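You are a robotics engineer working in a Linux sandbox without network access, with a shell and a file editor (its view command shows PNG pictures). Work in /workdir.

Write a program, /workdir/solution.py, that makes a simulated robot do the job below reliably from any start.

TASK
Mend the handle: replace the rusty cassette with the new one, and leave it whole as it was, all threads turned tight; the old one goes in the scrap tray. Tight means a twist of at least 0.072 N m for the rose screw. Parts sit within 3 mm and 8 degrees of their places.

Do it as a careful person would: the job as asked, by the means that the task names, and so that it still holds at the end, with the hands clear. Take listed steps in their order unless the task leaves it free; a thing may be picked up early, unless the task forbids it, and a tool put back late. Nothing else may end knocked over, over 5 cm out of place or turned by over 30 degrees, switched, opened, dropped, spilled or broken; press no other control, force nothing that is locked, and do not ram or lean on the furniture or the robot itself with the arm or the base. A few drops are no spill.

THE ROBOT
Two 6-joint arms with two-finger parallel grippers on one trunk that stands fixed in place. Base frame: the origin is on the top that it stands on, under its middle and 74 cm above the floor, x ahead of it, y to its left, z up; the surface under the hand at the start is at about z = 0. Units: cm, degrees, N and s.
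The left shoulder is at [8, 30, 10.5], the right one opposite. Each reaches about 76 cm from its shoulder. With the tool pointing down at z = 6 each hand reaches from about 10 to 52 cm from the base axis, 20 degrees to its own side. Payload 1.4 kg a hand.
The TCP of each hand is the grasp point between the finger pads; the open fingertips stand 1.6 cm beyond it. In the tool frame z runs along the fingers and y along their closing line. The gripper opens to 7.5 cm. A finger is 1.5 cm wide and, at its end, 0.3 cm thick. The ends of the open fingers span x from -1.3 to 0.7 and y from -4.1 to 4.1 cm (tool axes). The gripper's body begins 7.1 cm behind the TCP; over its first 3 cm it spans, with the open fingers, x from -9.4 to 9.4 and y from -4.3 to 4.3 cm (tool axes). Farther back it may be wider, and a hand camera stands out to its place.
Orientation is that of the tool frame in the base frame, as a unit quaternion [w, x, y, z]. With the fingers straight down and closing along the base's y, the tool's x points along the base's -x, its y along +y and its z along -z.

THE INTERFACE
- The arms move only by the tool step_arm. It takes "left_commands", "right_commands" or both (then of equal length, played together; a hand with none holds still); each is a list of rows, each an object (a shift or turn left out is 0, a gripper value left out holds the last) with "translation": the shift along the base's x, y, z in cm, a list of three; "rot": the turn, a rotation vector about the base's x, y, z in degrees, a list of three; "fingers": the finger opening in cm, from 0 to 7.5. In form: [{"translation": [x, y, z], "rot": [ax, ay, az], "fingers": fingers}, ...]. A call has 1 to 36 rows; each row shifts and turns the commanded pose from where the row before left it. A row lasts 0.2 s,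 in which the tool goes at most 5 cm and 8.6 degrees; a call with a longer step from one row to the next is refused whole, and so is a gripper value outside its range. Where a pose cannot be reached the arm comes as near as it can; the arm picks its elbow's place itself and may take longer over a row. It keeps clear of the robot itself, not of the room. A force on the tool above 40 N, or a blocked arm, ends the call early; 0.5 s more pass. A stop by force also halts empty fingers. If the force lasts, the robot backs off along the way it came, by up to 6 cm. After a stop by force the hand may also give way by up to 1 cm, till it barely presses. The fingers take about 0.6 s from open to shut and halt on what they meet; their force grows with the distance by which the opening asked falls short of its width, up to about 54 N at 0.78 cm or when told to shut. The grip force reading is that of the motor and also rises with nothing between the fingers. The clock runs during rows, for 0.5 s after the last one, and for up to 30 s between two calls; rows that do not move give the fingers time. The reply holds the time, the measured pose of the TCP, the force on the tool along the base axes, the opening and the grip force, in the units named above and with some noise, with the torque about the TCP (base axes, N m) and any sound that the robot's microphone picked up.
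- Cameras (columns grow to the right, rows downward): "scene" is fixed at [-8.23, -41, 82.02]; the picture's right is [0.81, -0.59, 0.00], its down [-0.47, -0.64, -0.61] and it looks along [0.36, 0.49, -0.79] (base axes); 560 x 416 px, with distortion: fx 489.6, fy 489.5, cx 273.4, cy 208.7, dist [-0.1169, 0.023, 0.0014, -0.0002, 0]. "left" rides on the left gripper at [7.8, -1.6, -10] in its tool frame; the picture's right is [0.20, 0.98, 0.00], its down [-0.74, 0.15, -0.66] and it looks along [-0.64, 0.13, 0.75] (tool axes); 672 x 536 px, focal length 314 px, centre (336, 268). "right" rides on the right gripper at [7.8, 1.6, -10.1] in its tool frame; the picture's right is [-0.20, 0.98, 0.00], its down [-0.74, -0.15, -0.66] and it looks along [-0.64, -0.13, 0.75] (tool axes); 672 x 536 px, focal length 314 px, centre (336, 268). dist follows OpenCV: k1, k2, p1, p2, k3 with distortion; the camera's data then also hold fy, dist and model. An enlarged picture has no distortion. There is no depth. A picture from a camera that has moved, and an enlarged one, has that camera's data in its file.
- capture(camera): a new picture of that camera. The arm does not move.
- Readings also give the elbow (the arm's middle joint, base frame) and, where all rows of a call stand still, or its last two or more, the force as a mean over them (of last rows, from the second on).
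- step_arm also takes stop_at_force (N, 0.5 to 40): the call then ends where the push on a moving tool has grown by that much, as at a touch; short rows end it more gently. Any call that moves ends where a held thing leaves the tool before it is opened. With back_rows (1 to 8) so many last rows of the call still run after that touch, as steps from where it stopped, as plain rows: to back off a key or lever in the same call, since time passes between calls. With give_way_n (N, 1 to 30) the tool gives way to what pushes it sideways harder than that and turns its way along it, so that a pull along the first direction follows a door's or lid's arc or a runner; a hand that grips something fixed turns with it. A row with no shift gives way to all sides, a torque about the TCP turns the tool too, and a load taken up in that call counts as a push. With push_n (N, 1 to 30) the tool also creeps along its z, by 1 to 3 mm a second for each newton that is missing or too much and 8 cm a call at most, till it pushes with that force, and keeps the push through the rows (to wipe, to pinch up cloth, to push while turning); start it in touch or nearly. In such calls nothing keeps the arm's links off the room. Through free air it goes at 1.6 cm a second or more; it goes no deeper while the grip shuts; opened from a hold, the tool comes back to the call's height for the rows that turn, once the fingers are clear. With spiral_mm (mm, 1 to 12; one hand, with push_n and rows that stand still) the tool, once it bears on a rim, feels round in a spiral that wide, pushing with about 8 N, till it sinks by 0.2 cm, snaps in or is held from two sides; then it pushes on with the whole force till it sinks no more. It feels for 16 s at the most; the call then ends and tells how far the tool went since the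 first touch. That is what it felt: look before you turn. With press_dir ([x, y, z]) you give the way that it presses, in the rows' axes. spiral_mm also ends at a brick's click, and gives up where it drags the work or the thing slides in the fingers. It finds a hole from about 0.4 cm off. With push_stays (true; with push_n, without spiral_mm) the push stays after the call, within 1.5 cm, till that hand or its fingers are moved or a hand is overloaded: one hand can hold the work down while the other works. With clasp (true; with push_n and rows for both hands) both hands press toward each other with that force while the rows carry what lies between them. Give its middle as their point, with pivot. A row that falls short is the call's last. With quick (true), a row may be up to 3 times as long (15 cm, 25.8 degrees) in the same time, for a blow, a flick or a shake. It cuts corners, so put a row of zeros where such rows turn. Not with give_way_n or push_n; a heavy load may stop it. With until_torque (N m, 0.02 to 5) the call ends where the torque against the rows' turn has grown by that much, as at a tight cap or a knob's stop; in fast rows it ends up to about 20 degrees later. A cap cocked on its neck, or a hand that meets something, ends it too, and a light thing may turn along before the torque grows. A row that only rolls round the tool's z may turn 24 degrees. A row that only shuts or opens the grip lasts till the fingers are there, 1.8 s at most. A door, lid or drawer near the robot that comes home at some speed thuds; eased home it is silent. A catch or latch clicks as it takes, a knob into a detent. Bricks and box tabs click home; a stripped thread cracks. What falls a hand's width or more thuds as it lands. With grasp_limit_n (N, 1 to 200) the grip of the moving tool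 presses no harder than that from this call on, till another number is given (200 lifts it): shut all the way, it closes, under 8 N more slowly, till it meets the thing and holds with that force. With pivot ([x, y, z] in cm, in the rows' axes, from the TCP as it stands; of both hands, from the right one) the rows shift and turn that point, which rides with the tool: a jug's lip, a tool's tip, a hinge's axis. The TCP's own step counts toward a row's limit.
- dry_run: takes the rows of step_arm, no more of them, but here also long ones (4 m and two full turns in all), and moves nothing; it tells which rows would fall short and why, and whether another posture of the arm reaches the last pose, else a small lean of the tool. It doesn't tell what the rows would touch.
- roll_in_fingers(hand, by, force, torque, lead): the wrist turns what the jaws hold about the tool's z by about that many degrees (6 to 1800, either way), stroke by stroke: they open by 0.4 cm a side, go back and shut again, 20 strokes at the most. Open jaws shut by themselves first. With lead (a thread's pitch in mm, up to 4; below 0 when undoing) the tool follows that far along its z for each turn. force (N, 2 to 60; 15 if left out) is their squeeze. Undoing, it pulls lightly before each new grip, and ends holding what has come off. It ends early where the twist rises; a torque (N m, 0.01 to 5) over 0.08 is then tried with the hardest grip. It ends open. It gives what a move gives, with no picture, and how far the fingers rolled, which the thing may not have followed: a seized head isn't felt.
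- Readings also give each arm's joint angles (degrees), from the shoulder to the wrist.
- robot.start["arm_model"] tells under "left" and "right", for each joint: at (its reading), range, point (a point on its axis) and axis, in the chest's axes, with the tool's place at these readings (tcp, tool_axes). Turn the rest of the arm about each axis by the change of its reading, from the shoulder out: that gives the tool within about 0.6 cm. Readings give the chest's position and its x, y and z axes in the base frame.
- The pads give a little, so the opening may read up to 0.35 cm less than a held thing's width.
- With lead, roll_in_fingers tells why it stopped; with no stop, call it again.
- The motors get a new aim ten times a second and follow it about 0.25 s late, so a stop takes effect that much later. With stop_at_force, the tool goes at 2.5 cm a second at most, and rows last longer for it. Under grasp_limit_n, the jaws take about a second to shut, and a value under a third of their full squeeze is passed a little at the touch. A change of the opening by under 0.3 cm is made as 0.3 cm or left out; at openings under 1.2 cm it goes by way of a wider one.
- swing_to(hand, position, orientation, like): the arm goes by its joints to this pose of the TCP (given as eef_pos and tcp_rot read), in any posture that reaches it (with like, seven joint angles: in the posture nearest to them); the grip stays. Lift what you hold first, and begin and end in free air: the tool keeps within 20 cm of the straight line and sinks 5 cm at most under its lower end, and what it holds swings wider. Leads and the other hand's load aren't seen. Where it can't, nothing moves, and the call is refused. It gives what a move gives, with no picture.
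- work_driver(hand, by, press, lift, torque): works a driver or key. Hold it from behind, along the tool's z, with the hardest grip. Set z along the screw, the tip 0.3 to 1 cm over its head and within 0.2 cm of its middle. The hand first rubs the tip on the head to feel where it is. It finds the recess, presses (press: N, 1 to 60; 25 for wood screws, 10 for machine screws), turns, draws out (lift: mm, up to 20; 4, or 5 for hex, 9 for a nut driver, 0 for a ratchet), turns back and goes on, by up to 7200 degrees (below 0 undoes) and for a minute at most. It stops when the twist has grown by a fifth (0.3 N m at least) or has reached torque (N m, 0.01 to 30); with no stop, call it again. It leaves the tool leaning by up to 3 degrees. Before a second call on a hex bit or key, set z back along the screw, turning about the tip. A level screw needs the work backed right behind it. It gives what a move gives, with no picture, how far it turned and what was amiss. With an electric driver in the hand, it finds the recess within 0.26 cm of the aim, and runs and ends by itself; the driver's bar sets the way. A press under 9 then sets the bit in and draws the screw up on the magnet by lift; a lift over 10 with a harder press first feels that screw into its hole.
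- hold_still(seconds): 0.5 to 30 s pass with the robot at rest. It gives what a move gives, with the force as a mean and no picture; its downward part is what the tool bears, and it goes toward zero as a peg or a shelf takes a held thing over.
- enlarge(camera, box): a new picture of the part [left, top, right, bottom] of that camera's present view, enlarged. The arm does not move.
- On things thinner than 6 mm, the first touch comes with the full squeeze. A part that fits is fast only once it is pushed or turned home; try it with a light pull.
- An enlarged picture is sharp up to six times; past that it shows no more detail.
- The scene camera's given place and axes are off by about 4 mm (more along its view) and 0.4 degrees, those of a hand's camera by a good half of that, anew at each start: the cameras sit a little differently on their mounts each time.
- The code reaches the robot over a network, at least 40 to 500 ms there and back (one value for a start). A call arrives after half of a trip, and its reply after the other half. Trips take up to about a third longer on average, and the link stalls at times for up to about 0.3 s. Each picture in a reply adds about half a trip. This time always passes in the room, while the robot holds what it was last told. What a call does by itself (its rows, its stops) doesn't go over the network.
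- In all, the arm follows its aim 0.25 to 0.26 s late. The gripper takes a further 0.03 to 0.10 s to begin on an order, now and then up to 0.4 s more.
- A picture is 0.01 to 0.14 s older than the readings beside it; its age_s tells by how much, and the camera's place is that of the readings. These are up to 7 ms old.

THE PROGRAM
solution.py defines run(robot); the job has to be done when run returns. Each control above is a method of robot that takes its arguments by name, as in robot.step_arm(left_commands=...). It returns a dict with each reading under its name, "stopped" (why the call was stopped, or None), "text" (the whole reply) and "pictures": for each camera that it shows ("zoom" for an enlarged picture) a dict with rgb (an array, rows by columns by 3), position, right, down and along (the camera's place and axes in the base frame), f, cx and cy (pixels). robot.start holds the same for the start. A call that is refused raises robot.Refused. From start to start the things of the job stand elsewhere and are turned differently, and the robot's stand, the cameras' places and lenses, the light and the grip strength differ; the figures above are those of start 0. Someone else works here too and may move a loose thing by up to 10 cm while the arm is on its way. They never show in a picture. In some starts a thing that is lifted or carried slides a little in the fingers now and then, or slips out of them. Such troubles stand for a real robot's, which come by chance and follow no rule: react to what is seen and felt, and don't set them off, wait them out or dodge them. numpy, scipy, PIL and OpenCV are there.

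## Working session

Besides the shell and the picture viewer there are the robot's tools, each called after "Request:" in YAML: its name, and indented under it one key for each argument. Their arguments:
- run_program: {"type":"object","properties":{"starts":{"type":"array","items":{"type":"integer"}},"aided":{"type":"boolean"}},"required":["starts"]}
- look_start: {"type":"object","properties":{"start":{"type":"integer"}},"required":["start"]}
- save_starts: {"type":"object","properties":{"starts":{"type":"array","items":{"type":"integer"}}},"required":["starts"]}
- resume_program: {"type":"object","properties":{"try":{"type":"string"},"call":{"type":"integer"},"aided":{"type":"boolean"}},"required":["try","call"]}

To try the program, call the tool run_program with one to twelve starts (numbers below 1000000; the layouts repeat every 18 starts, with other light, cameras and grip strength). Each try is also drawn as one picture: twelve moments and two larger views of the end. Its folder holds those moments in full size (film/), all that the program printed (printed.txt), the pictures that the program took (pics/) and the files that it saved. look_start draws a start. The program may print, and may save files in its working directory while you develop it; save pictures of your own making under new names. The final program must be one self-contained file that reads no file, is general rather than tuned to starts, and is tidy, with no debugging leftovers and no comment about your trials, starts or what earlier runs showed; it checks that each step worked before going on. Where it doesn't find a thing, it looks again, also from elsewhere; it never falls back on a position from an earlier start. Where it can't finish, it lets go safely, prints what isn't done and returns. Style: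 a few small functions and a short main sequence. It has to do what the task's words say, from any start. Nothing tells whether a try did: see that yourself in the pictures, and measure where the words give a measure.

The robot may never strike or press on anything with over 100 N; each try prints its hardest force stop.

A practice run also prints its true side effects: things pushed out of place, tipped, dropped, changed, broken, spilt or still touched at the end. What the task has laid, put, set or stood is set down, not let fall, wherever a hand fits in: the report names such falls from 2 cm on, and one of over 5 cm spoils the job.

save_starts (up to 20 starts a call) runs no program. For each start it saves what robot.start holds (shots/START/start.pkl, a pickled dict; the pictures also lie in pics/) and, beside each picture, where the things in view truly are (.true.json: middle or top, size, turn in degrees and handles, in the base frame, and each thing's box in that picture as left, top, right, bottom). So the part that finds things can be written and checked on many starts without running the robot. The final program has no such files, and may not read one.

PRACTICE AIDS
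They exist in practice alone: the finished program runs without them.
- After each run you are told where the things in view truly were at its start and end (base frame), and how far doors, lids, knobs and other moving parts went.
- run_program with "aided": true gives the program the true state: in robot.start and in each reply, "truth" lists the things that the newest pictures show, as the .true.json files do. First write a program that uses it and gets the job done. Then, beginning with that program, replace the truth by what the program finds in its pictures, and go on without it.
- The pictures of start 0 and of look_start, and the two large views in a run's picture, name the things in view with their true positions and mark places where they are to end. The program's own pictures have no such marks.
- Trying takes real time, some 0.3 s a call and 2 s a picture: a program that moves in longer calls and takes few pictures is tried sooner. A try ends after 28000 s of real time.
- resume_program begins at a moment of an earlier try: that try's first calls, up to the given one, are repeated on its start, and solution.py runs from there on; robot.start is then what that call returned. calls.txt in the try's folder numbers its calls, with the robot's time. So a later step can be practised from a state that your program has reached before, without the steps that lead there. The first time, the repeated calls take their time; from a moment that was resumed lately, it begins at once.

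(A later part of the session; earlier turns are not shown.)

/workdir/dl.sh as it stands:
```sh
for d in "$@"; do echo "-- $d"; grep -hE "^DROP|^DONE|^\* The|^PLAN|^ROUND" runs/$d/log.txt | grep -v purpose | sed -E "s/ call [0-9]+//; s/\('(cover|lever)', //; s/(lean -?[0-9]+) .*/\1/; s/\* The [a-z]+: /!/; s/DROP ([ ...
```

```bash
cd /workdir; sed -n 1,380p src/4_job.py
```

```text
# ---------------------------------------------------------------- the things

# Table, door, latch, tabs, screw stand and spindle.
FIXED = [(np.eye(4), *solid) for solid in [
    (0, 0, 0, 0, 200, -.4), (-7, 7, -6, 15, 0, DOOR_TOP - .4), (-1.5, 1.5, -7.6, -6, 0, 3), (-9.4, 9.4, 3, 6, 0, 1),
    (7.5, 14.5, -15.5, -12.5, .3, 1.9), (-.4, .4, -.4, .4, 0, SPINDLE_TOP)]]
FINGER = np.array([[x, thick * side, z] for z, thick, back, front in [
    (1.6, .35, -.6, .6), (.4, .6, -1.5, .7), (-1, 1.1, -2.8, 1), (-2.5, 1.8, -4, 1.5), (-4, 2.5, -5, 2)]
    for x in np.linspace(back, front, 5) for side in (0, 1)])
BODY = grid(np.linspace(-9.4, 9.4, 20), np.linspace(-4.3, 4.3, 9), [-7.1])
CAMERA = np.array([7.8, 0, -10])
LIGHT, NARROW, WIDE = .65, 1.45, 3   # openings round a screw: a light grip, between strokes, and at first
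ABOVE_SCREW = PLATE_TOP + 1.3   # the fingertips' height between two strokes
SLIPS = [pose([0, 0, out]) @ about(np.array([0, 0, 1.2]), [0, tip, 0])   # how a part may have moved in the fingers
         for out in (0, .4, .8, 1.2) for tip in (0, -6, 6, -12, 12, -20, 20)]
SPINDLE_PLAY = .035         # of the plate, each way
HEAD = .87                  # a screw head's width
PUSH = .4                   # aimed so far beyond its play, the plate lies against the spindle
PLAY_OPEN = 1.4             # the fingers come round a part with so much to spare


def near(A, B, period, within=.3):
    """Whether two poses are the same, to so much on the spindle and twice that elsewhere."""
    return (norm((A - B)[:3, 3]) < within * (1 if on_spindle(B) else 3)
            and abs(wrap(yaw_of(A) - yaw_of(B), period)) < (8 if on_spindle(B) else 16))


def hand_points(opening):
    finger = FINGER + [0, opening / 2, 0]
    return np.r_[finger, finger * [1, -1, 1], BODY]


def clear(points, solids, margin=.25):
    return not any(((outside(apply(inv(T), points), *box) < radius + margin) & (points[:, 2] < top + .05)).any()
                   for T, *box, radius, top in solids)


def workable(tool):
    """Whether the fingers point down more or less, and close on the level."""
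    return tool[2, 2] < -.6 and abs(tool[2, 1]) < .33


def way_out(T):
    """How far a part at T has to go straight up to be free."""
    return SPINDLE_TOP + .4 - T[2, 3] if on_spindle(T) else 3


def grasps(part, T):
    """The tool's poses in the frame of a part at T, in groups by their lean: from above, then from its side or back."""
    for lean in (0, 7, 14, 21, 28) + (-14, -28, 45, -45) * int(tilt_of(T) > 10):
        tips = [0, 0, part.tip + .55 * np.sin(np.radians(abs(lean)))]
        yield [pose(tips, down(yaw, lean)) @ pose([0, 0, -TIP]) for yaw in part.yaws]
    for lean in (90, 70, 110, 135, 180) * int(tilt_of(T) > 45):
        yield [pose([0, 0, min(1.2, part.height / 2)], down(yaw, lean * way)) @ pose([0, 0, .4 - TIP])
               for yaw in ((0, 180) if any(part.box) else part.yaws) for way in (1, -1)]
    if any(part.box):   # by the bar
        yield [pose([0, y, 3.33], rot([0, roll, 0]) @ down(yaw)) @ pose([0, 0, .3 - TIP])
               for y in (4.5, 7.5) for roll in (0, 90, 180, 270) for yaw in part.yaws]


def rolled(part, places, roll):
    """The places on the door with the part rolled over by so much, either way and about any of its diameters."""
    body, turns = np.concatenate(part.bodies), [flat(0, 0, 0, -yaw) for yaw in ((0,) if any(part.box) else part.yaws)]
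    for place, way, turn in product(places, (1, -1), turns):
        T = place @ about(np.array([0, 0, part.height - .7]), [0, way * roll, 0]) @ turn
        points = apply(T, body)
        yield raised(T, DOOR_TOP - points[outside(points, -7.5, 7.5, -6, 15) == 0, 2].min())


def spots(places, z, yaws=range(0, 360, 30)):
    return [flat(x, y, z, yaw) for x, y in places for yaw in yaws]


def corners():
    """Places on the door's corners where the plate's screws hang free on both sides."""
    inward = np.sign(DOOR.mean(0) - DOOR)
    return [flat(*(corner + .56 * way), heading(way) + turn) for corner, way in zip(DOOR, inward) for turn in (0, 180)]


def hanging(view, T):
    """How far each screw in the plate at T hangs from where it is lifted out of its thread."""
    return np.array(screw_heads(view, T, TIGHT_TOP - DOOR_TOP - 1))[:, :2] + SPINDLE_PLAY


def fit_of(offsets):
    """The plate's yaw that brings its screws over their threads, and what is left, in shares of what they bear."""
    x, y = offsets[0] - offsets[1]
    yaw = np.degrees(x / np.ptp(SCREWS))
    return yaw, np.max(abs(np.r_[offsets.mean(0) - SPINDLE_PLAY * abs(yaw) / 6, y, yaw]) / [.045, .045, .045, 4])


def retried(work):
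    """Lets work on a screw begin anew from above when it fails."""
    def tries(job, *args):
        for _ in range(3):
            try:
                return work(job, *args)
            except Failed as trouble:
                print(f"A screw: {trouble}.")
                job.hand.grip(max(job.hand.width, NARROW))
                job.hand.rise(11)
        raise Failed("a screw could not be turned")
    return tries


# ---------------------------------------------------------------- the work

class Job:
    def __init__(self, robot):
        self.robot = robot
        self.hands = [Hand(robot, side) for side in ("left", "right")]
        self.hand = self.hands[1]   # the one at work
        self.load = None        # the part that it was last to move
        self.held = None        # that part's pose in the tool's frame while it is held
        *self.parts, self.tray = handle_parts()
        self.lever, self.cover, self.plate, self.rusty, self.new = self.parts
        for part in self.parts[:4]:
            part.T = part.mounted()[0]
        self.origin = None      # of the door's frame
        self.sighted = None     # the yaw at a screw for which the hand's errors are known
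        self.tried = []         # poses of the tool that something was in the way of
        self.view = None        # the last close look

    # ---- hands

    def use(self, hand):
        if hand is not self.hand:
            self.hand.stand_aside()
        self.hand = hand

    def use_nearest(self, point):
        if self.held is None:
            self.use(min(self.hands, key=lambda hand: norm(point - hand.base[:2]) - 8 * (hand is self.hand)))

    def withdraw(self):
        """Sets down what is still held, lets go and takes the hand away."""
        if self.held is not None:
            with suppress(Failed):
                self.park(self.load)
        hand = self.hand
        if self.held is not None:
            hand.move(raised(hand.tool, -hand.tool[2, 3]), speed=.4, stop_at_force=8)
        hand.grip(min(7.5, hand.width + .7))
        with suppress(Failed):
            hand.rise(TRAVEL)
            hand.stand_aside()

    def look_at(self, point, turn=0, short=2):
        """Takes the hand to where its camera looks down on the point."""
        hand = self.hand
        towards = np.r_[min(point[0], 12), point[1]] - hand.base[:2]
        spot = hand.base[:2] + unit(towards) * np.clip(norm(towards) - short, 15, 44)
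        hand.travel(pose([*spot, 15], down(heading(towards) + turn, 8)))

    # ---- finding things

    def survey(self):
        """Finds the door, and lets each hand learn its errors by it."""
        scene = View(self.robot.start["pictures"]["scene"])
        self.origin = match_door(scene, grid(np.arange(15, 45, .7), np.arange(-35, 25, .7), [0], [0]))[:3, 3]
        print("door", self.origin, true_things("rose cover"))  #DEV
        for hand in self.hands:
            hand.origin = self.origin
        for hand in self.hands:
            self.use(hand)
            hand.grip(7.5)
            seen, tips = 0, [side for side in (1, -1) if not hand.sight_tip(side)]
            for turn, short in ((0, 4), (45, 2), (-45, 2), (20, 8), (-20, 0), (0, 10)):
                self.look_at([0, 4.5], turn, short)
                seen += hand.sight_door(first=not seen)
                tips = [side for side in tips if not hand.sight_tip(side)]
                if seen >= 3 and not tips:
                    break
            print("   tips left", tips, hand.error[MOUNT])  #DEV
            if not seen:
                raise Failed(f"the {hand.side} hand does not see the door")

    def close_look(self, part, T, others=(), reach=1, turn=10, least=.47):
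        """The part's pose near T, or near one of the other guesses, by an enlarged picture; or None."""
        self.view = view = self.hand.zoom(apply(T, np.concatenate(part.bodies)), reach + .3)
        found = part.measure(view, chain([T], others), reach, turn, least)
        report(self, part, view, T, found)  #DEV
        return found

    def confirm(self, part, T, reach, least):
        """Tells whether a close look shows the part near T, and not another of its size. Notes its pose."""
        T, view = self.close_look(part, T, (), reach, 90, least), self.hand.wide
        if T is None or any(other.likeness(view, T) > part.likeness(view, T) + .2
                            for other in self.parts if abs(other.radius - part.radius) < .2):
            return False
        part.T = T
        return True

    def spot(self, part, least=.47):
        """Looks for the part from where the hand is. Tells whether it was found, lying level or as it lay."""
        view, known = self.hand.look(), part.T is not None
        report(self, part, view, None, None)  #DEV
        guesses = part.likely(view, resting(part, self.origin, yaw_of(part.T) if known else 0))
        if known:
            guesses = [T for T in (part.T, *part.mounted()[:1]) if view.shows(view.project(T[:3, 3]))] + guesses
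        return any(self.confirm(part, T, 1.2, least) for T in guesses)

    def walk_round(self, part, point, rounds=2):
        """Looks down on the point from three sides. Tells whether the part was found, however it lies."""
        hand, views = self.hand, []
        for turn in (-60, 60, 0):
            self.look_at(point + 5 * rot([0, 0, heading(point - hand.base[:2]) + turn])[:2, 0], turn)
            hand.sight_door()
            views.append(hand.wide)
            report(self, part, views[-1], None, None)  #DEV
        seeds = [T for view in views for T in part.likely(view, resting(part, self.origin))]
        T = part.tumbled(views, seeds + spots(point + grid([-3, 0, 3], [-3, 0, 3]), DOOR_TOP, [0]))
        print("ROUND", part.name, None if T is None else (apply(T, part.middle).round(1).tolist(), round(tilt_of(T))), round(part.score, 2), [((np.array(c) - spindle()).round(1).tolist(), t) for c, _, t in true_things(NAMES.get(part.name, part.name))] if TRUTH.get("start") else "")  #DEV
        if T is None:
            return False
        middle = apply(T, part.middle)[:2]
        if norm(middle - point) > 5 and rounds > 1:
            return self.walk_round(part, middle, rounds - 1)
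        return self.confirm(part, T, .6, .47)

    def find(self, part, fallen=False):
        """Looks for the part where it was or seems to be, then all over the table."""
        scene = View(self.robot.capture(camera="scene")["pictures"]["scene"])
        scene.T = pose(-self.origin) @ scene.T
        hints = [apply(T, part.middle * fallen)[:2] for T in (part.T, *part.likely(scene, resting(part, self.origin))[:1])
                 if T is not None]
        table = grid([16, 28, 40], np.arange(-40, 40, 14)) - self.origin[:2]
        for point in hints + sorted(table, key=lambda point: norm(point - (hints + [0])[0])):
            self.use_nearest(point)
            self.look_at(point)
            self.hand.sight_door()
            if (self.spot(part, .85) or self.walk_round(part, point)) if fallen else self.spot(part):
                return
        raise Failed(f"the {part.name} cannot be found")

    def locate(self, part):
        T = self.close_look(part, part.T)
        if T is None:
            raise Failed("it is not where it was")
        part.T = T

    def see_held(self, part):
        """Notes how the part truly sits in the fingers."""
        first, *others = (self.hand.tool @ slip @ self.held for slip in SLIPS)
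        T = self.close_look(part, first, others, .25, least=.57)
        if T is not None:
            self.held = inv(self.hand.tool) @ T

    # ---- planning

    def others(self, part):
        return [other for other in self.parts if other is not part and other.T is not None]

    def solids(self, part):
        """What stands in the way of a hand that moves the part."""
        pole = (pose(-self.origin), 0, 0, 0, 0, 5.5, 99)
        walls = [] if self.tray.T is None else [(self.tray.T, *box, .1, self.tray.height) for box in (
            (-6, 6, 5, 5), (-6, 6, -5, -5), (6, 6, -5, 5), (-6, -6, -5, 5))]
        return FIXED + [pole] + walls + [other.solid() for other in self.others(part)]

    def parking(self, part):
        """The free places on the door at which the part can be left."""
        if part is self.lever:
            places = spots([(-5.6, -8), (5.6, -8)], .8, [0])
        elif part is self.plate:
            places = corners()
        else:
            places = spots([(4, 7), (-4, 7), (0, 11.8)], DOOR_TOP, range(0, 360, 30))
        body = part.band(-9, 0, .4)
        for room in (5, 2, 0):  # for the hand that takes the new cassette
            solids = [(other.T, *other.box, other.radius + room * (other is self.new), 99)
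                      for other in self.others(part) if not on_spindle(other.T)]
            if free := [place for place in places if clear(apply(place, body), solids, .5)]:
                return free
        raise Failed("there is no room for it")

    def cost(self, hand, tool):
        """The effort of a pose of the tool, which is more where it was tried in vain."""
        return hand.effort(tool) + 6 * sum(norm((tool - tried)[:3, 3]) < 1 and norm(tool[:, 0] - tried[:, 0]) < .4
                                           for tried in self.tried)

    def usable(self, hand, part, T, G, spare=1):
        """Whether the hand, with the grasp G, can take the part up from T or leave it there."""
        tool = T @ G
        farther = pose(spare * np.r_[unit(tool[:2, 3] - hand.base[:2]), 0]) @ tool
        lift = TRAVEL - tool[2, 3] if part is self.plate and spare > 0 else way_out(T)
        return (workable(tool) and (tilt_of(G) > 145 and norm(G[:2, 3]) < 2 or not on_spindle(T))
                and clear(apply(tool, hand_points(2 * part.radius + PLAY_OPEN)), self.solids(part), .3 * spare)
                and norm(apply(tool, CAMERA)[:2] - hand.base[:2]) > 9 + spare
                and all(hand.reaches(each, 5 + 4 * spare) for each in (tool, raised(farther, lift))))

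    def plans(self, part, T, places):
        """The hands and grasps that can take a part from T to one of the places, the easiest first."""
        for group in grasps(part, T):
            ways = [(hand, G) for hand, G in product(self.hands, group) if workable(T @ G)]
            for hand, G in sorted(ways, key=lambda way: self.cost(way[0], T @ way[1]) + min(
                    way[0].effort(place @ way[1]) for place in places)):
                if self.usable(hand, part, T, G) and any(self.usable(hand, part, place, G) for place in places):
                    yield hand, G

    def stops(self, part, places):
        """The places; then spots on the door from which a new grip takes the part to one of them, or nearer to upright."""
        yield places
        for spot in self.parking(part):
            if next(self.plans(part, spot, places), None):
                yield [spot]
        for roll in (70, 90, 180) * int(tilt_of(part.T) > 45):
            yield list(rolled(part, self.parking(part), roll))

    def choose_grasp(self, part, places):
        for goals in self.stops(part, places):
            for way in self.plans(part, part.T, goals):
                return way
        raise Failed("no hand can take it where it has to go")

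    def choose_place(self, part, places):
        G = inv(self.held)
        for goals in chain(self.stops(part, places), [self.parking(part)]):
            for place in sorted(goals, key=lambda place: self.cost(self.hand, place @ G)):
                if self.usable(self.hand, part, place, G, spare=0):
                    return place
        raise Failed("the hand cannot put it down anywhere")

    # ---- moving parts

    def bring(self, part, places, within=.3):
        """Takes the part to one of the places(), through whatever happens to it on the way."""
        self.load, self.tried, laid, balks = part, [], False, 0
        for _ in range(12):
            try:
                if self.held is None:
                    if (laid or part is self.new) and any(near(part.T, T, part.period, within) for T in places()):
                        return
                    self.pick(part, places())
                    balks = 0
                if self.held is not None:
                    laid = False
                    self.put(part, self.choose_place(part, places() if balks < 2 else self.parking(part)))
                    laid = True
            except Failed as trouble:
                print(f"The {part.name}: {trouble}.")
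                balks += 1
                self.recover(part)
                if isinstance(trouble, Stuck) and part is self.plate:
                    for y in SCREWS:
                        self.undo(y, THREAD - 2)
        raise Failed(f"the {part.name} could not be moved")

    def park(self, part):
        self.bring(part, lambda: self.parking(part))

    def mount(self, part):
        self.bring(part, part.mounted)

    def mount_plate(self):
        for _ in range(6):
            self.centre_screws()
            try:
                return self.mount(self.plate)
            except Askew as trouble:
                print(f"The plate: {trouble}.")
                self.park(self.plate)
        raise Failed("the screws do not enter their threads")

    def scrap(self, part):
        def places():
            middle = self.tray.T[:2, 3]
            return spots([middle + .8 * unit(hand.base[:2] - middle) for hand in self.hands], .4)

        self.bring(part, places, .7)

    def holds(self, part):
        return self.held is not None and -.5 - any(part.box) < self.hand.width - 2 * part.radius < .5

    def recover(self, part):
        """Comes straight up, and looks for the part unless it is still in the fingers."""
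        hand = self.hand
        hand.step([{}] * 4)
        if not self.holds(part):
            if self.held is not None and norm((hand.tool @ self.held - part.T)[:2, 3]) > 2:
```

```bash
cd /workdir; sed -n 381,740p src/4_job.py
```

```text
                part.T = at_height(hand.tool @ self.held, DOOR_TOP)
            self.held = None
            hand.grip(min(7.5, 2 * part.radius + PLAY_OPEN))
        hand.rise(11)
        if self.held is None:
            self.find(part, fallen=True)

    def pick(self, part, places):
        """Takes the part up, unless it turns out to lie otherwise than was planned for."""
        hand, G = self.choose_grasp(part, places)
        print("PLAN", part.name, hand.side, "yaw", round(yaw_of(part.T @ G)), "lean", round(180 - tilt_of(G)), TRUTH.get("t"), "call", TRUTH.get("n"))  #DEV
        self.use(hand)
        self.tried.append(part.T @ G)
        hand.travel(raised(part.T @ G, way_out(part.T)), fingers=min(7.5, 2 * part.radius + PLAY_OPEN))
        self.tried.pop()
        hand.sight_door()
        expected = part.T
        self.locate(part)
        if not near(part.T, expected, part.period, .4):
            return
        goal = part.T @ G
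        hand.settle(raised(goal, min(way_out(part.T), part.height + .3)), .12)
        self.lower(goal, .45)
        hand.settle(goal)
        hand.grip(0)
        print("   gripped", hand.width, hand.force, (inv(goal) @ hand.tool)[:3, 3])  #DEV
        self.held = inv(G)
        if not self.holds(part):
            raise Failed("it is not between the fingers")
        if part is self.plate and on_spindle(part.T):
            self.lift_screws()
        for force in (40, 40) if part.snaps else (15, 25):
            if hand.move(raised(goal, way_out(part.T)), speed=.8, stop_at_force=force) or not self.holds(part):
                break
        else:
            hand.move(goal, speed=.4, stop_at_force=8)
            self.held = None
            raise Stuck("it does not come off")
        print("   lifted", hand.width, hand.force, (inv(raised(goal, way_out(part.T))) @ hand.tool)[:3, 3])  #DEV
        if not self.holds(part):
            raise Failed("it has slipped out of the fingers")

    def lower(self, goal, slack, beyond=0):
        """Goes down to the goal. A stop on the way may be the joints' friction, so it tries again."""
        for force in (8, 8, 12):
            self.hand.move(raised(goal, -beyond), speed=.4, stop_at_force=force)
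            print("   lowered", self.hand.force, (self.hand.tool - goal)[:3, 3], rotvec(self.hand.tool[:3, :3] @ goal[:3, :3].T))  #DEV
            if (self.hand.tool - goal)[2, 3] < slack:
                return
        self.tried.append(goal)
        raise Failed("something is in the way down")

    def carry(self, part, goal):
        """Takes the held part to the tool's goal slowly and low, so that it cannot fall far."""
        hand, solids = self.hand, self.solids(part) + [(np.eye(4), 0, 0, 0, 0, 200, DOOR_TOP)]
        points = np.r_[hand_points(hand.width), apply(self.held, part.underside())]
        way = hand.way(hand.tool, goal, 2)
        heights = [next((z for z in np.arange(5, TRAVEL, .3) if clear(apply(at_height(T, z - .7), points), solids, .6)), TRAVEL)
                   for T in way]
        print("   carry", np.array(heights))  #DEV
        goals = [hand.hover(T, z) for T, z in zip(way, ndimage.maximum_filter1d(heights, 3))]
        hand.go(hand.rows(goals + [hand.within_reach(goal)], 1.5))

    def put(self, part, place):
        hand = self.hand
        print("   to", place[:3, 3], round(yaw_of(place)), "yaw", round(yaw_of(place @ inv(self.held))), TRUTH.get("t"), "call", TRUTH.get("n"))  #DEV
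        self.carry(part, raised(place, way_out(place) + .5) @ inv(self.held))
        hand.sight_door()
        if part is self.rusty and place[2, 3] < DOOR_TOP:
            place = pose(self.tray_shift()) @ place
        self.see_held(part)
        goal = place @ inv(self.held)
        if not self.holds(part) or not self.usable(hand, part, place, inv(self.held), spare=-.5):
            raise Failed("it has slid in the fingers")
        hand.settle(raised(goal, way_out(place) - .1 if on_spindle(place) else 2), .05)
        if part is self.plate and on_spindle(place):
            goal = self.lower_screws(place)
        if part.snaps and on_spindle(place):
            self.snap_home(goal)
        else:
            self.lower(goal, .25 if on_spindle(place) else .8, beyond=.2)
            hand.move(raised(goal, max(0, (hand.tool - goal)[2, 3])))
        part.T, self.held = place, None
        hand.grip(min(7.5, 2 * part.radius + PLAY_OPEN))
        hand.move(raised(goal, way_out(place)))
        self.locate(part)
        if part is self.plate and on_spindle(place) and not all(self.stands(LOOSE_TOP)):
            raise Askew("a screw has missed its thread")

    def lift_screws(self):
        """Lifts the plate level and in a corner of its play, so that it takes both screws up in a known place."""
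        hand = self.hand
        self.see_held(self.plate)
        seen = hand.tool @ self.held
        goal = flat(*seen[:3, 3], 180 * round(yaw_of(seen) / 180)) @ pose([PUSH, PUSH, .22]) @ inv(self.held)
        hand.move(goal)
        hand.turn_to(goal)
        screws(hand, "lift", True)  #DEV
        hand.move(raised(goal, 1.2), speed=.65)

    def lower_screws(self, place):
        """Lowers the plate in the same corner till its screws are in. Gives the tool's goal."""
        hand = self.hand
        self.lower(raised(place, 3) @ inv(self.held), .3)
        for height in (1.9, 1.15):
            self.see_held(self.plate)
            yaw, amiss = fit_of(hanging(self.view, hand.tool @ self.held))
            print("   own", *hanging(self.view, hand.tool @ self.held) - SPINDLE_PLAY, "yaw", round(yaw, 1), "amiss", round(amiss, 2))  #DEV
            if not amiss < 1.25:
                raise Askew("its screws do not hang right")
            goal = place @ flat(PUSH, PUSH, 0, yaw) @ inv(self.held)
            self.lower(raised(goal, height), .3)
            hand.turn_to(goal)
        self.close_look(self.plate, hand.tool @ self.held); dump("last", hand, hand.look(), goal=goal, held=self.held); screws(hand, "drop", True)  #DEV
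        hand.move(raised(goal, .18), speed=1)
        dump("down", hand, hand.look(), goal=goal, held=self.held)  #DEV
        return goal

    def tray_shift(self):
        """How far the tray under the hand is from where it was taken to be."""
        expected = self.tray.T
        found = self.close_look(self.tray, expected)
        if found is not None:
            self.tray.T = found
        elif not self.spot(self.tray):
            self.find(self.tray)
            raise Failed("the tray was not under it")
        if not near(self.tray.T, expected, 180, .7):
            raise Failed("the tray has moved")
        return (self.tray.T - expected)[:3, 3]

    def snap_home(self, goal):
        """Presses harder and harder till the part is heard to snap."""
        hand = self.hand
        hand.heard = ""
        self.lower(goal, .8, beyond=.2)
        for depth in np.arange(1, 3, .3):
            pressed = hand.move(raised(goal, -depth), speed=.2)
            print("   pressed", hand.force, (hand.tool - goal)[:3, 3], hand.width)  #DEV
            if "snap" in hand.heard or not pressed:
                break
        hand.move(raised(hand.tool, .1))
        if "snap" not in hand.heard:
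            raise Failed("it does not snap home")

    # ---- screws

    def centre_screws(self):
        """Sees to it that the screws hang rightly in the parked plate."""
        gap = .3
        for attempt in range(12):
            self.find(self.plate)
            offsets = hanging(self.view, self.plate.T)
            print("   hang", *offsets, np.round(fit_of(offsets), 2))  #DEV
            if fit_of(offsets)[1] < 1:
                return
            if not any(near(self.plate.T, corner, 180, .13) for corner in corners()):
                self.park(self.plate)
            else:   # a head that is not seen leans far over, in an unknown way
                offsets = np.where(np.isnan(offsets), rot([0, 0, 90 * attempt])[0, :2], offsets)
                worse = norm(offsets * [1, 2], axis=1).argmax()
                with suppress(Failed):
                    gap = self.push_screw(worse, offsets[worse], gap)
        raise Failed("the screws do not hang rightly in the plate")

    def push_screw(self, index, offset, gap):
        """Closes the fingers farther and farther, so high over the plate, till one has pushed the head into place.

        Gives the gap for the next time: more if they dragged the plate, and less if they missed the head."""
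        plate, way, wide = self.plate, -unit(offset), WIDE + 2 * norm(offset)
        spot = [*[0, SCREWS[index]] + .3 * way - SPINDLE_PLAY, plate.height + gap + TIP]
        ways = [(hand, pose(spot, down(heading(way) + turn))) for hand in self.hands for turn in (90, -90)]
        ways = [(hand, G) for hand, G in ways if hand.reaches(plate.T @ G)
                and clear(apply(plate.T @ G, hand_points(wide)), self.solids(plate))]
        if not ways:
            raise Failed("no hand reaches the screw")
        hand, G = min(ways, key=lambda way: way[0].effort(plate.T @ way[1]) - 3 * (way[0] is self.hand))
        self.use(hand)
        hand.travel(raised(plate.T @ G, 2), fingers=wide)
        hand.sight_door()
        self.locate(plate)
        hand.settle(flat(*plate.T[:3, 3] + [0, 0, .6], yaw_of(plate.T)) @ G)
        self.locate(plate)
        hand.settle(flat(*plate.T[:3, 3], yaw_of(plate.T)) @ G, .05)
        opening, before = HEAD + 2 * (.3 + .1), plate.T
        for _ in range(8):
            hand.step([{"fingers": each} for each in np.arange(opening, wide, .35)[::-1]] + [{}, {"fingers": wide}, {}])
            self.locate(plate)
            left = -hanging(self.view, plate.T)[index] @ way
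            print("   pushed", round(opening, 2), round(left, 3), hanging(self.view, plate.T)[index], (inv(plate.T @ G) @ hand.tool)[:3, 3])  #DEV
            dragged = norm((plate.T - before)[:2, 3]) > .16
            if dragged or not left > .015:
                break
            opening = max(opening - 1.8 * left, HEAD + .1)
        hand.rise(hand.tool[2, 3] + 2)
        return gap + .07 * dragged - .07 * (opening == HEAD + .1 and left > norm(offset) / 2 and not dragged)

    def choose_stroke(self, y):
        """Takes the hand that can turn farthest at the screw. Gives the yaws of its stroke to the left."""
        def stroke(hand):
            runs = groupby(range(-88, 89, 8), lambda yaw: hand.reaches(at_screw(y * 1.4, yaw, ABOVE_SCREW)))
            return max((list(run) for reached, run in runs if reached), key=len, default=[])

        self.use(max(self.hands, key=lambda hand: len(stroke(hand)) + 2 * (hand is self.hand)))
        yaws = stroke(self.hand)
        if len(yaws) < 6:
            raise Failed("no hand reaches the screws")
        return steps(yaws[0], yaws[-1])

    def feel_plate(self, y, yaw):
        """Lowers the fingers round the screw. Gives the height at which they touch the plate."""
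        hand, self.sighted = self.hand, None
        hand.travel(at_screw(y, yaw, SPINDLE_TOP + 1.5), fingers=WIDE)
        hand.sight_door()
        way = [hand.within_reach(at_screw(y, yaw, z)) for z in (SPINDLE_TOP + .3, 7.6)]
        hand.follow(way, speed=.5, stop_at_force=10)
        hand.settle(way[-1], .05)
        hand.move(at_screw(y, yaw, PLATE_TOP + .4), speed=.3, stop_at_force=8)
        level = np.inf
        for force in (4, 4, 6):
            hand.move(at_screw(y, yaw, PLATE_TOP - .5), speed=.1, stop_at_force=force)
            print("   touch", hand.force, hand.tool[:3, 3])  #DEV
            level = min(level, hand.tool[2, 3] - TIP)
            if level < PLATE_TOP + .17:
                break
        if abs(level - PLATE_TOP) > .33:
            raise Failed("the fingers do not come down round the screw")
        return level

    def stroke(self, y, yaws, z, pace=25, grip=0, press=0, **options):
        """Grips the screw with the tips at height z and turns it through the yaws. Tells whether it held it."""
        hand = self.hand
        self.roll_back(y, yaws[0])
        if self.sighted != yaws[0]:
            hand.sight_door()
            hand.settle(at_screw(y, yaws[0], ABOVE_SCREW))
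        rows = hand.rows([at_screw(y, yaws[0], z)], .8) + [{}, {}, {"fingers": grip}]
        turn = [at_screw(y, yaw, z - press) for yaw in yaws[1:]]
        if pace > 8:
            hand.step(rows + hand.rows(turn, turn=pace) + [{}], quick=True)
        elif hand.step(rows + [{}]):
            hand.step(hand.rows(turn, turn=pace) + [{}], **options)
        print("    ", (hand.tool - at_screw(y, 0, z))[:3, 3], round(z, 2), hand.force, hand.twist, hand.width, TRUTH["t"])  #DEV
        self.sighted = yaws[0] if max(.55, grip + .06) < hand.width < 1 else None
        return self.sighted is not None

    def roll_back(self, y, yaw):
        """Lets go and turns to the yaw, above the screw and away from the spindle."""
        hand = self.hand
        yaws, goal = steps(wrap(yaw_of(hand.tool) - 90 * np.sign(y)), yaw), at_screw(y, yaw, ABOVE_SCREW)
        rows = [{"fingers": max(hand.width, NARROW)}] + hand.rows([at_screw(y * 1.05, yaws[0], ABOVE_SCREW)]) + [{}]
        rows += hand.rows([at_screw(y * 1.4, yaw, ABOVE_SCREW) for yaw in yaws[1:]], turn=25)
        hand.step(rows + hand.rows([goal]) + [{"fingers": NARROW}], quick=True)
        print("  | back", (hand.tool - goal)[:3, 3], hand.force, end="")  #DEV
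        if norm((hand.tool - goal)[:3, 3]) > .2 or abs((inv(goal) @ hand.tool)[1, 3]) > .12:
            hand.settle(goal, .1)

    def spin(self, y, yaws, level, out, turns):
        """Turns a screw that stands out by so many turns. After a missed grip it starts from square on.

        One that comes free is held lightly and pressed down, so that it stays in the mouth of its thread."""
        way, misses = np.sign(yaws[-1] - yaws[0]), 0
        while turns > 0:
            stroke = yaws[np.argmax(abs(yaws) < 52):] if out < .3 or misses else yaws
            care = dict(grip=LIGHT * (out > THREAD - .8), press=.25) if way > 0 and out > .3 else {}
            if self.stroke(y, stroke, level + np.clip(PITCH * out, 0, .3), **care):
                turns, out, misses = turns - np.ptp(stroke) / 360, out + way * np.ptp(stroke) / 360, 0
            elif (misses := misses + 1) > 2:
                raise Failed("the fingers have lost the screw")

    def leave_screw(self, y, yaws):
        self.roll_back(y, square_on(yaws))
        way = [self.hand.within_reach(at_screw(y * 1.4, square_on(yaws), z)) for z in (7, 10)]
        self.hand.follow(way, stop_at_force=15)

    def stands(self, top):
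        """For each screw, whether it is seen upright in its hole with its top at that height."""
        self.use_nearest(np.zeros(2))
        self.hand.travel(pose([-2, 0, 13], down(0)))
        self.hand.sight_door()
        view = self.hand.zoom([[0, y, top] for y in SCREWS], 1.5)
        dump("heads", self.hand, view, top=top, plate=np.eye(4))  #DEV
        offsets = screw_heads(view, np.eye(4), top)
        print("HEADS", top, offsets); screws(self.hand, "truly", True)  #DEV
        return [norm(offset) < .12 for offset in offsets]

    @retried
    def undo(self, y, out=0):
        yaws = self.choose_stroke(y)
        print("SCREW", y, self.hand.side, yaws[0], yaws[-1], TRUTH.get("t"), "call", TRUTH.get("n"))  #DEV
        level = self.feel_plate(y, square_on(yaws))
        self.spin(y, yaws, level, out, THREAD + .8 - out)
        self.stroke(y, square_on(yaws, 20) + np.array([5, -20, -20, 20]), level + .35, pace=8)   # into the thread's mouth
        self.leave_screw(y, yaws)

    @retried
    def tighten(self, y):
        """Runs the screw down, and turns on till the fingers slip."""
        yaws = self.choose_stroke(y)[::-1]
        print("SCREW", y, self.hand.side, yaws[0], yaws[-1], TRUTH.get("t"), "call", TRUTH.get("n"))  #DEV
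        level = self.feel_plate(y, square_on(yaws))
        self.spin(y, yaws, level, THREAD - .3, THREAD - 1)
        firm, stops = yaws[np.argmax(abs(yaws) < 52):], 0
        for _ in range(int(4 * 360 / np.ptp(firm))):
            held = self.stroke(y, firm, level + .05, pace=8, until_torque=1.6 * TIGHT)
            stops = stops + 1 if held and self.hand.stopped else 0
            if stops == 2:
                break
        else:
            raise Failed("the screw does not get tight")
        self.stroke(y, firm[:4], level + .05, pace=5)
        self.leave_screw(y, yaws)
        if not self.stands(TIGHT_TOP)[SCREWS.index(y)]:
            raise Failed("the screw's head is not down on the plate")


def square_on(yaws, room=12):
    return np.clip(0, yaws.min() + room, yaws.max() - room)


def steps(a, b):
    return np.linspace(a, b, int(abs(b - a) / 24) + 2)


def at_screw(y, yaw, z):
    """The tool with its tips at height z round a screw. At yaw 0 the fingers' slim side faces the spindle."""
    return pose([0, y, z + TIP], down(90 * np.sign(y) + yaw))


def run(robot):
    robot = Spy(robot)  #DEV
    job = Job(robot)
    STATE["job"] = job  #DEV
    plan = [
        ("find the door", job.survey),
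        ("find the new cassette", job.find, job.new),
        ("find the scrap tray", job.find, job.tray),
        ("pull off the lever", job.park, job.lever),
        ("pull off the cover", job.park, job.cover),
        ("undo the first screw", job.undo, SCREWS[0]),
        ("undo the second screw", job.undo, SCREWS[1]),
        ("lift off the plate", job.park, job.plate),
        ("scrap the rusty cassette", job.scrap, job.rusty),
        ("fit the new cassette", job.mount, job.new),
        ("fit the plate", job.mount_plate),
        ("tighten the first screw", job.tighten, SCREWS[0]),
        ("tighten the second screw", job.tighten, SCREWS[1]),
        ("press on the cover", job.mount, job.cover),
        ("press on the lever", job.mount, job.lever)]
    for done, (_, step, *things) in enumerate(plan):
        try:
            step(*things)
        except (Failed, robot.Refused) as trouble:
            print(f"Not done, as {trouble}: " + ", ".join(name for name, *_ in plan[done:]) + ".")
            break
    job.withdraw()
```

```bash
cd /workdir; N=60 W=200 bash dl.sh 120_start3 120_start7 120_start9; cat drop.py; cat x18.py; cat src/dev.py src/dev_end.py
```

```text
-- 120_start3
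Pr 90 lean 0|DROP lever [(-4.1, -0.6, 4.4), 15)]|R ([-4.0, -0.6, 4.3], 15) 0.58 [([-4.1, -0.6, 4.4], 15)]|Pr -269 lean 0|DONE lever|Pr 90 lean 0|DROP lever [(-4.3, 0.6, 4.4), 15)]|R ([-4.0, 1.1, 4.7], 18) 0.48 [([-4.3, 0.6, 4.4], 15)]|Pr -265 lean 0|!something is in the way down.|Pr 89 lean 0|DONE lever|Pr -270 lean 0|DROP lever [(-14.4, 5.0, 1.0), 91)]|R None 0.25 [([-14.4, 5.0, 1.0], 91)]|R ([-14.4, 5.0, 1.3], 94) 0.54 [([-14.4, 5.0, 1.0], 91)]|R None 0.28 [([-14.4, 5.0, 1.0], 91)]|R None 0.18 [([-14.4, 5.0, 1.0], 91)]|R None 0.25 [([-14.4, 5.0, 1.0], 91)]|R None 0.19 [([-14.4, 5.0, 1.0], 91)]|R None 0.26 [([-14.4, 5.0, 1.0], 91)]|
-- 120_start7
Pr 90 lean 0|DROP lever [(-12.9, 14.2, 1.0), 91)]|R None 0.29 [([-12.9, 14.2, 1.0], 91)]|R ([-12.9, 14.2, 1.1], 94) 0.63 [([-12.9, 14.2, 1.0], 91)]|Pr -22 lean 90|!it is not where it was.|R ([-5.6, -2.9, 2.8], 2) 0.61 [([-5.7, -2.9, 2.8], 0)]|Pr -265 lean 0|DONE lever|Pr 90 lean 0|DROP lever [(-3.5, 1.6, 4.5), 91)]|R ([-3.4, 1.6, 4.8], 90) 0.47 [([-3.5, 1.6, 4.5], 91)]|Pr 79 lean 90|!it is not where it was.|R ([-4.5, -2.8, 2.9], 1) 0.56 [([-4.5, -2.9, 2.8], 0)]|!no hand can take it where it has to go.|R ([-4.5, -2.9, 2.9], 1) 0.56 [([-4.5, -2.9, 2.8], 0)]|!no hand can take it where it has to go.|R ([-4.5, -2.8, 2.9], 1) 0.56 [([-4.5, -2.9, 2.8], 0)]|!no hand can take it where it has to go.|R ([-4.5, -2.9, 2.9], 1) 0.56 [([-4.5, -2.9, 2.8], 0)]|!no hand can take it where it has to go.|R ([-4.5, -2.8, 2.9], 1) 0.55 [([-4.5, -2.9, 2.8], 0)]|Pr -259 lean 21|DONE lever|Pr -269 lean 0|DROP lever [(-14.6, 6.4, 1.0), 91)]|R None 0.28 [([-14.6, 6.4, 1.0], 91)]|R None 0.33 [([-14.6, 6.4, 1.0], 91)]|R None 0.26 [([-14.6, 6.4, 1.0], 91)]|R ([10.7, 24.6, -0.4], 23) 0.41 [([-14.6, 6.4, 1.0], 91)]|R None 0.36 [([-14.6, 6.4, 1.0], 91)]|R ([-14.8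, 6.2, 2.4], 95) 0.54 [([-14.6, 6.4, 1.0], 91)]|R ([-14.7, 6.5, 1.6], 100) 0.5 [([-14.6, 6.4, 1.0], 91)]|
-- 120_start9
Pr 90 lean 7|DROP lever [(13.2, 10.5, 1.0), 91)]|R ([13.1, 10.3, 1.4], 93) 0.66 [([13.2, 10.5, 1.0], 91)]|R ([13.1, 10.5, 1.2], 89) 0.7 [([13.2, 10.5, 1.0], 91)]|!no hand can take it where it has to go.|R ([13.1, 10.5, 1.2], 89) 0.69 [([13.2, 10.5, 1.0], 91)]|!no hand can take it where it has to go.|R ([13.1, 10.5, 1.3], 89) 0.7 [([13.2, 10.5, 1.0], 91)]|!no hand can take it where it has to go.|R ([13.1, 10.5, 1.3], 89) 0.69 [([13.2, 10.5, 1.0], 91)]|!no hand can take it where it has to go.|R ([13.1, 10.5, 1.2], 89) 0.69 [([13.2, 10.5, 1.0], 91)]|!no hand can take it where it has to go.|R ([13.1, 10.5, 1.3], 89) 0.7 [([13.2, 10.5, 1.0], 91)]|!no hand can take it where it has to go.|
import random
DROP = {"armed": False}
_carry = Job.carry
def _dropping(job, part, goal):
    hand = job.hand
    if DROP["armed"]:
        DROP["armed"] = False
        def go(rows):
            del hand.go
            far = np.cumsum([norm(r["translation"]) + .3 for r in rows])
            k = int(np.searchsorted(far, DROP["rng"].uniform(0, far[-1])))
            rows = rows[:k + 3]
            rows[min(k, len(rows) - 1)]["fingers"] = min(7.5, hand.width + 1.5)
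            hand.step(rows + [{}] * 2); hand.aim = hand.read
            at = (hand.tool @ job.held)[:3, 3]
            hand.step([{}] * 6)
            r = job.robot.capture(camera="scene")["truth"] + job.robot.capture(camera=hand.side)["truth"]
            seen = {(t["name"][-5:], tuple((np.array(t["centre"]) - spindle()).round(1).tolist()), t["tilt"]) for t in r if t["name"] == NAMES.get(part.name, part.name) or part is job.plate and t["name"] == "rose screw"}
            print("DROP", part.name, "at", at.round(1), "call", TRUTH["n"], sorted(seen))
            raise Failed("dropped on purpose")
        hand.go = go
    _carry(job, part, goal)
Job.carry = _dropping
def arm(job):
    DROP.setdefault("rng", random.Random(int(job.origin.sum() * 1e4) + SEED)); DROP["armed"] = True
SEED = 0
_round = Job.walk_round
def _counted(job, *a):
    DROP["rounds"] = DROP.get("rounds", 0) + 1
    if DROP["rounds"] > 7: raise SystemError("too many rounds")
    return _round(job, *a)
Job.walk_round = _counted
_arm = arm
def arm(job): DROP["rounds"] = 0; _arm(job)
SEED = 1
def _run(robot):
    robot = Spy(robot); job = Job(robot); STATE["job"] = job
    job.survey(); job.find(job.new); job.find(job.tray)
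    for round in range(3):
        for step, part in [(job.park, job.lever), (job.mount, job.lever)]:
            arm(job); step(part); print("DONE", part.name)
_print = print
def print(*a, **k):
    if str(a[0]).startswith("The "): a = ("* " + a[0],)
    _print(*a, **k)
import pickle, copy, time
np.set_printoptions(precision=2, suppress=True, linewidth=200)
import builtins
def print(*a, **k):
    if "OFFLINE" in globals(): return builtins.print(*a, **k)
    with open("log.txt", "a") as f: builtins.print(*a, **k, file=f)
    if a and str(a[0]).startswith(("The ", "A screw", "Not done", "RESULT")): builtins.print(*a, **k)
DUMPS = [0]
TRUTH = {}
def dump(name, hand, view, **more):
    DUMPS[0] += 1
    v = dict(view.__dict__); v["log"] = cv2.imencode(".png", np.rint(np.exp(view.log) - 8).clip(0, 255).astype(np.uint8))[1]
    v = {k: x for k, x in v.items() if k in ("T", "f", "centre", "size", "log", "mount")}
    pickle.dump(dict(view=v, tool=hand.tool, side=hand.side, width=hand.width, origin=hand.origin, error=hand.error, truth=TRUTH.get("now"), **more), open(f"d{DUMPS[0]:03d}_{name}.pkl", "wb"))
class Spy:
    def __init__(s, robot): s.r = robot; s.start = pickle.load(open(f'/workdir/runs/{RESUME[0]}/start.pkl', 'rb')) if RESUME else robot.start; pickle.dump(dict(s.start), open('start.pkl', 'wb')); s.Refused = robot.Refused; s.n = 0; TRUTH["start"] = robot.start.get("truth")
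    def __getattr__(s, name):
        def call(**k):
            r = getattr(s.r, name)(**k); s.n += 1
            if "truth" in r and r.get("pictures"): TRUTH["now"] = r["truth"]; TRUTH.setdefault("last", {t["name"]: t for t in TRUTH["start"] or []}).update({t["name"]: t for t in r["truth"]})
            if r.get("heard"): print("   HEARD", r["heard"], "at", r.get("time_s"))
            if "time_s" in r: TRUTH["t"] = r["time_s"]
            TRUTH["n"] = s.n
            return r
        return call
def true_things(word):
    return [(t["centre"], t["yaw"], t.get("tilt")) for t in TRUTH.get("now") or [] if word in t["name"] and "centre" in t]
STATE = {}
NAMES = {"lever": "door lever", "cover": "rose cover", "plate": "rose plate", "tray": "scrap tray"}
def spindle():
    c = [t for t in TRUTH["start"] if t["name"] == "rose cover"][0]["centre"]
    return np.array([c[0], c[1], 0])
def true_pose(name, truth=None):
    for t in truth or TRUTH.get("now") or []:
        if t["name"] == NAMES.get(name, name) and "centre" in t:
            T = flat(*(np.r_[t["centre"][:2], t["foot_top_z"][0]] - spindle()), t["yaw"] + (0 if name == "tray" else 90))
            return T @ pose([0, -4.93, 0]) if name == "lever" else T
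EXPERIMENT = None
RESUME = None   # (run folder, step)
def _checkpoints():
    depth, count = [0], [0]
    def wrap_(f):
        def g(job, *a, **k):
            if depth[0]: return f(job, *a, **k)
            count[0] += 1
            if RESUME and count[0] == 1:
                wides = {h.side: h.wide for h in job.hands}
                s = pickle.load(open(f"/workdir/runs/{RESUME[0]}/step{RESUME[1]:02d}.pkl", "rb"))
                for h, d in zip(job.hands, s["hands"]): h.__dict__.update(d)
                for p, T in zip(job.parts + [job.tray], s["parts"]): p.T = T
                job.__dict__.update(s["job"]); job.hand = None if s["hand"] is None else job.hands[s["hand"]]
                TRUTH.update(s["truth"]); job.robot.n = TRUTH["n"]
                for h in job.hands: h.wide = wides[h.side]
            if RESUME and count[0] < RESUME[1]: return
            pickle.dump(dict(hands=[{k: v for k, v in h.__dict__.items() if k not in ("robot", "reply")} | {"wide": None} for h in job.hands], parts=[p.T for p in job.parts + [job.tray]], truth=TRUTH,
                job={k: v for k, v in job.__dict__.items() if k in ("origin", "held")}, hand=None if job.hand is None else job.hands.index(job.hand)), open(f"step{count[0]:02d}.pkl", "wb"))
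            print(f"=== STEP {count[0]} {getattr(f, 'n', f.__name__)} after call {TRUTH.get('n')} t {TRUTH.get('t')}")
            depth[0] += 1
            if RESUME and count[0] > RESUME[-1]: raise SystemError
            try: return (EXPERIMENT or f)(job, *a, **k)
            finally: depth[0] -= 1
        return g
    for n in ("survey", "find", "bring", "undo", "tighten", "mount_plate"): setattr(Job, n, wrap_(getattr(Job, n)))
def report(job, part, view, T, found):
    true = true_pose(part.name) if TRUTH.get("start") else None
    dump("wide" if T is None else "held" if job.held is not None and part is not job.tray else "locate", job.hand, view, part=part.name, T=T, found=found, true=true)
    if T is None: return
    show = lambda A: None if A is None else f"{A[:3, 3]} {yaw_of(A):.0f}"
    print("   see", part.name, show(T), "->", None if found is None else f"{(found - T)[:3, 3]} {rotvec(found[:3, :3] @ T[:3, :3].T).round(1)}", np.round(getattr(part, "share", 0), 2),
          "| err", None if found is None or true is None else f"{(found - true)[:3, 3].round(1)} {wrap(yaw_of(found) - yaw_of(true), part.period):.0f}", true_things(NAMES.get(part.name, part.name)) if found is None else "")
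def screws(hand, note, pic=False):
    if not TRUTH.get("start"): return
    hand.zoom([0, 0, 5.5], 3.5)
    S = spindle()
    print(f"{note:14s}", [((np.array(t["centre"]) - S).round(2).tolist(), t["tilt"], t["foot_top_z"][0]) + ((t["yaw"],) if "screw" not in t["name"] or pic else ()) for t in TRUTH["now"] if t["name"] in ("rose screw", "rose plate", "new cassette")], hand.force)
_checkpoints()
_run = globals().get("_run", run)
def run(robot):
    try: _run(robot); print("RESULT ended", TRUTH["t"])
    except Failed as e: print("RESULT failed", e, TRUTH["t"])
    except Exception as e:
        import traceback
        print(traceback.format_exc()); print("RESULT CRASH", repr(e)[:100], TRUTH.get("t"))
```

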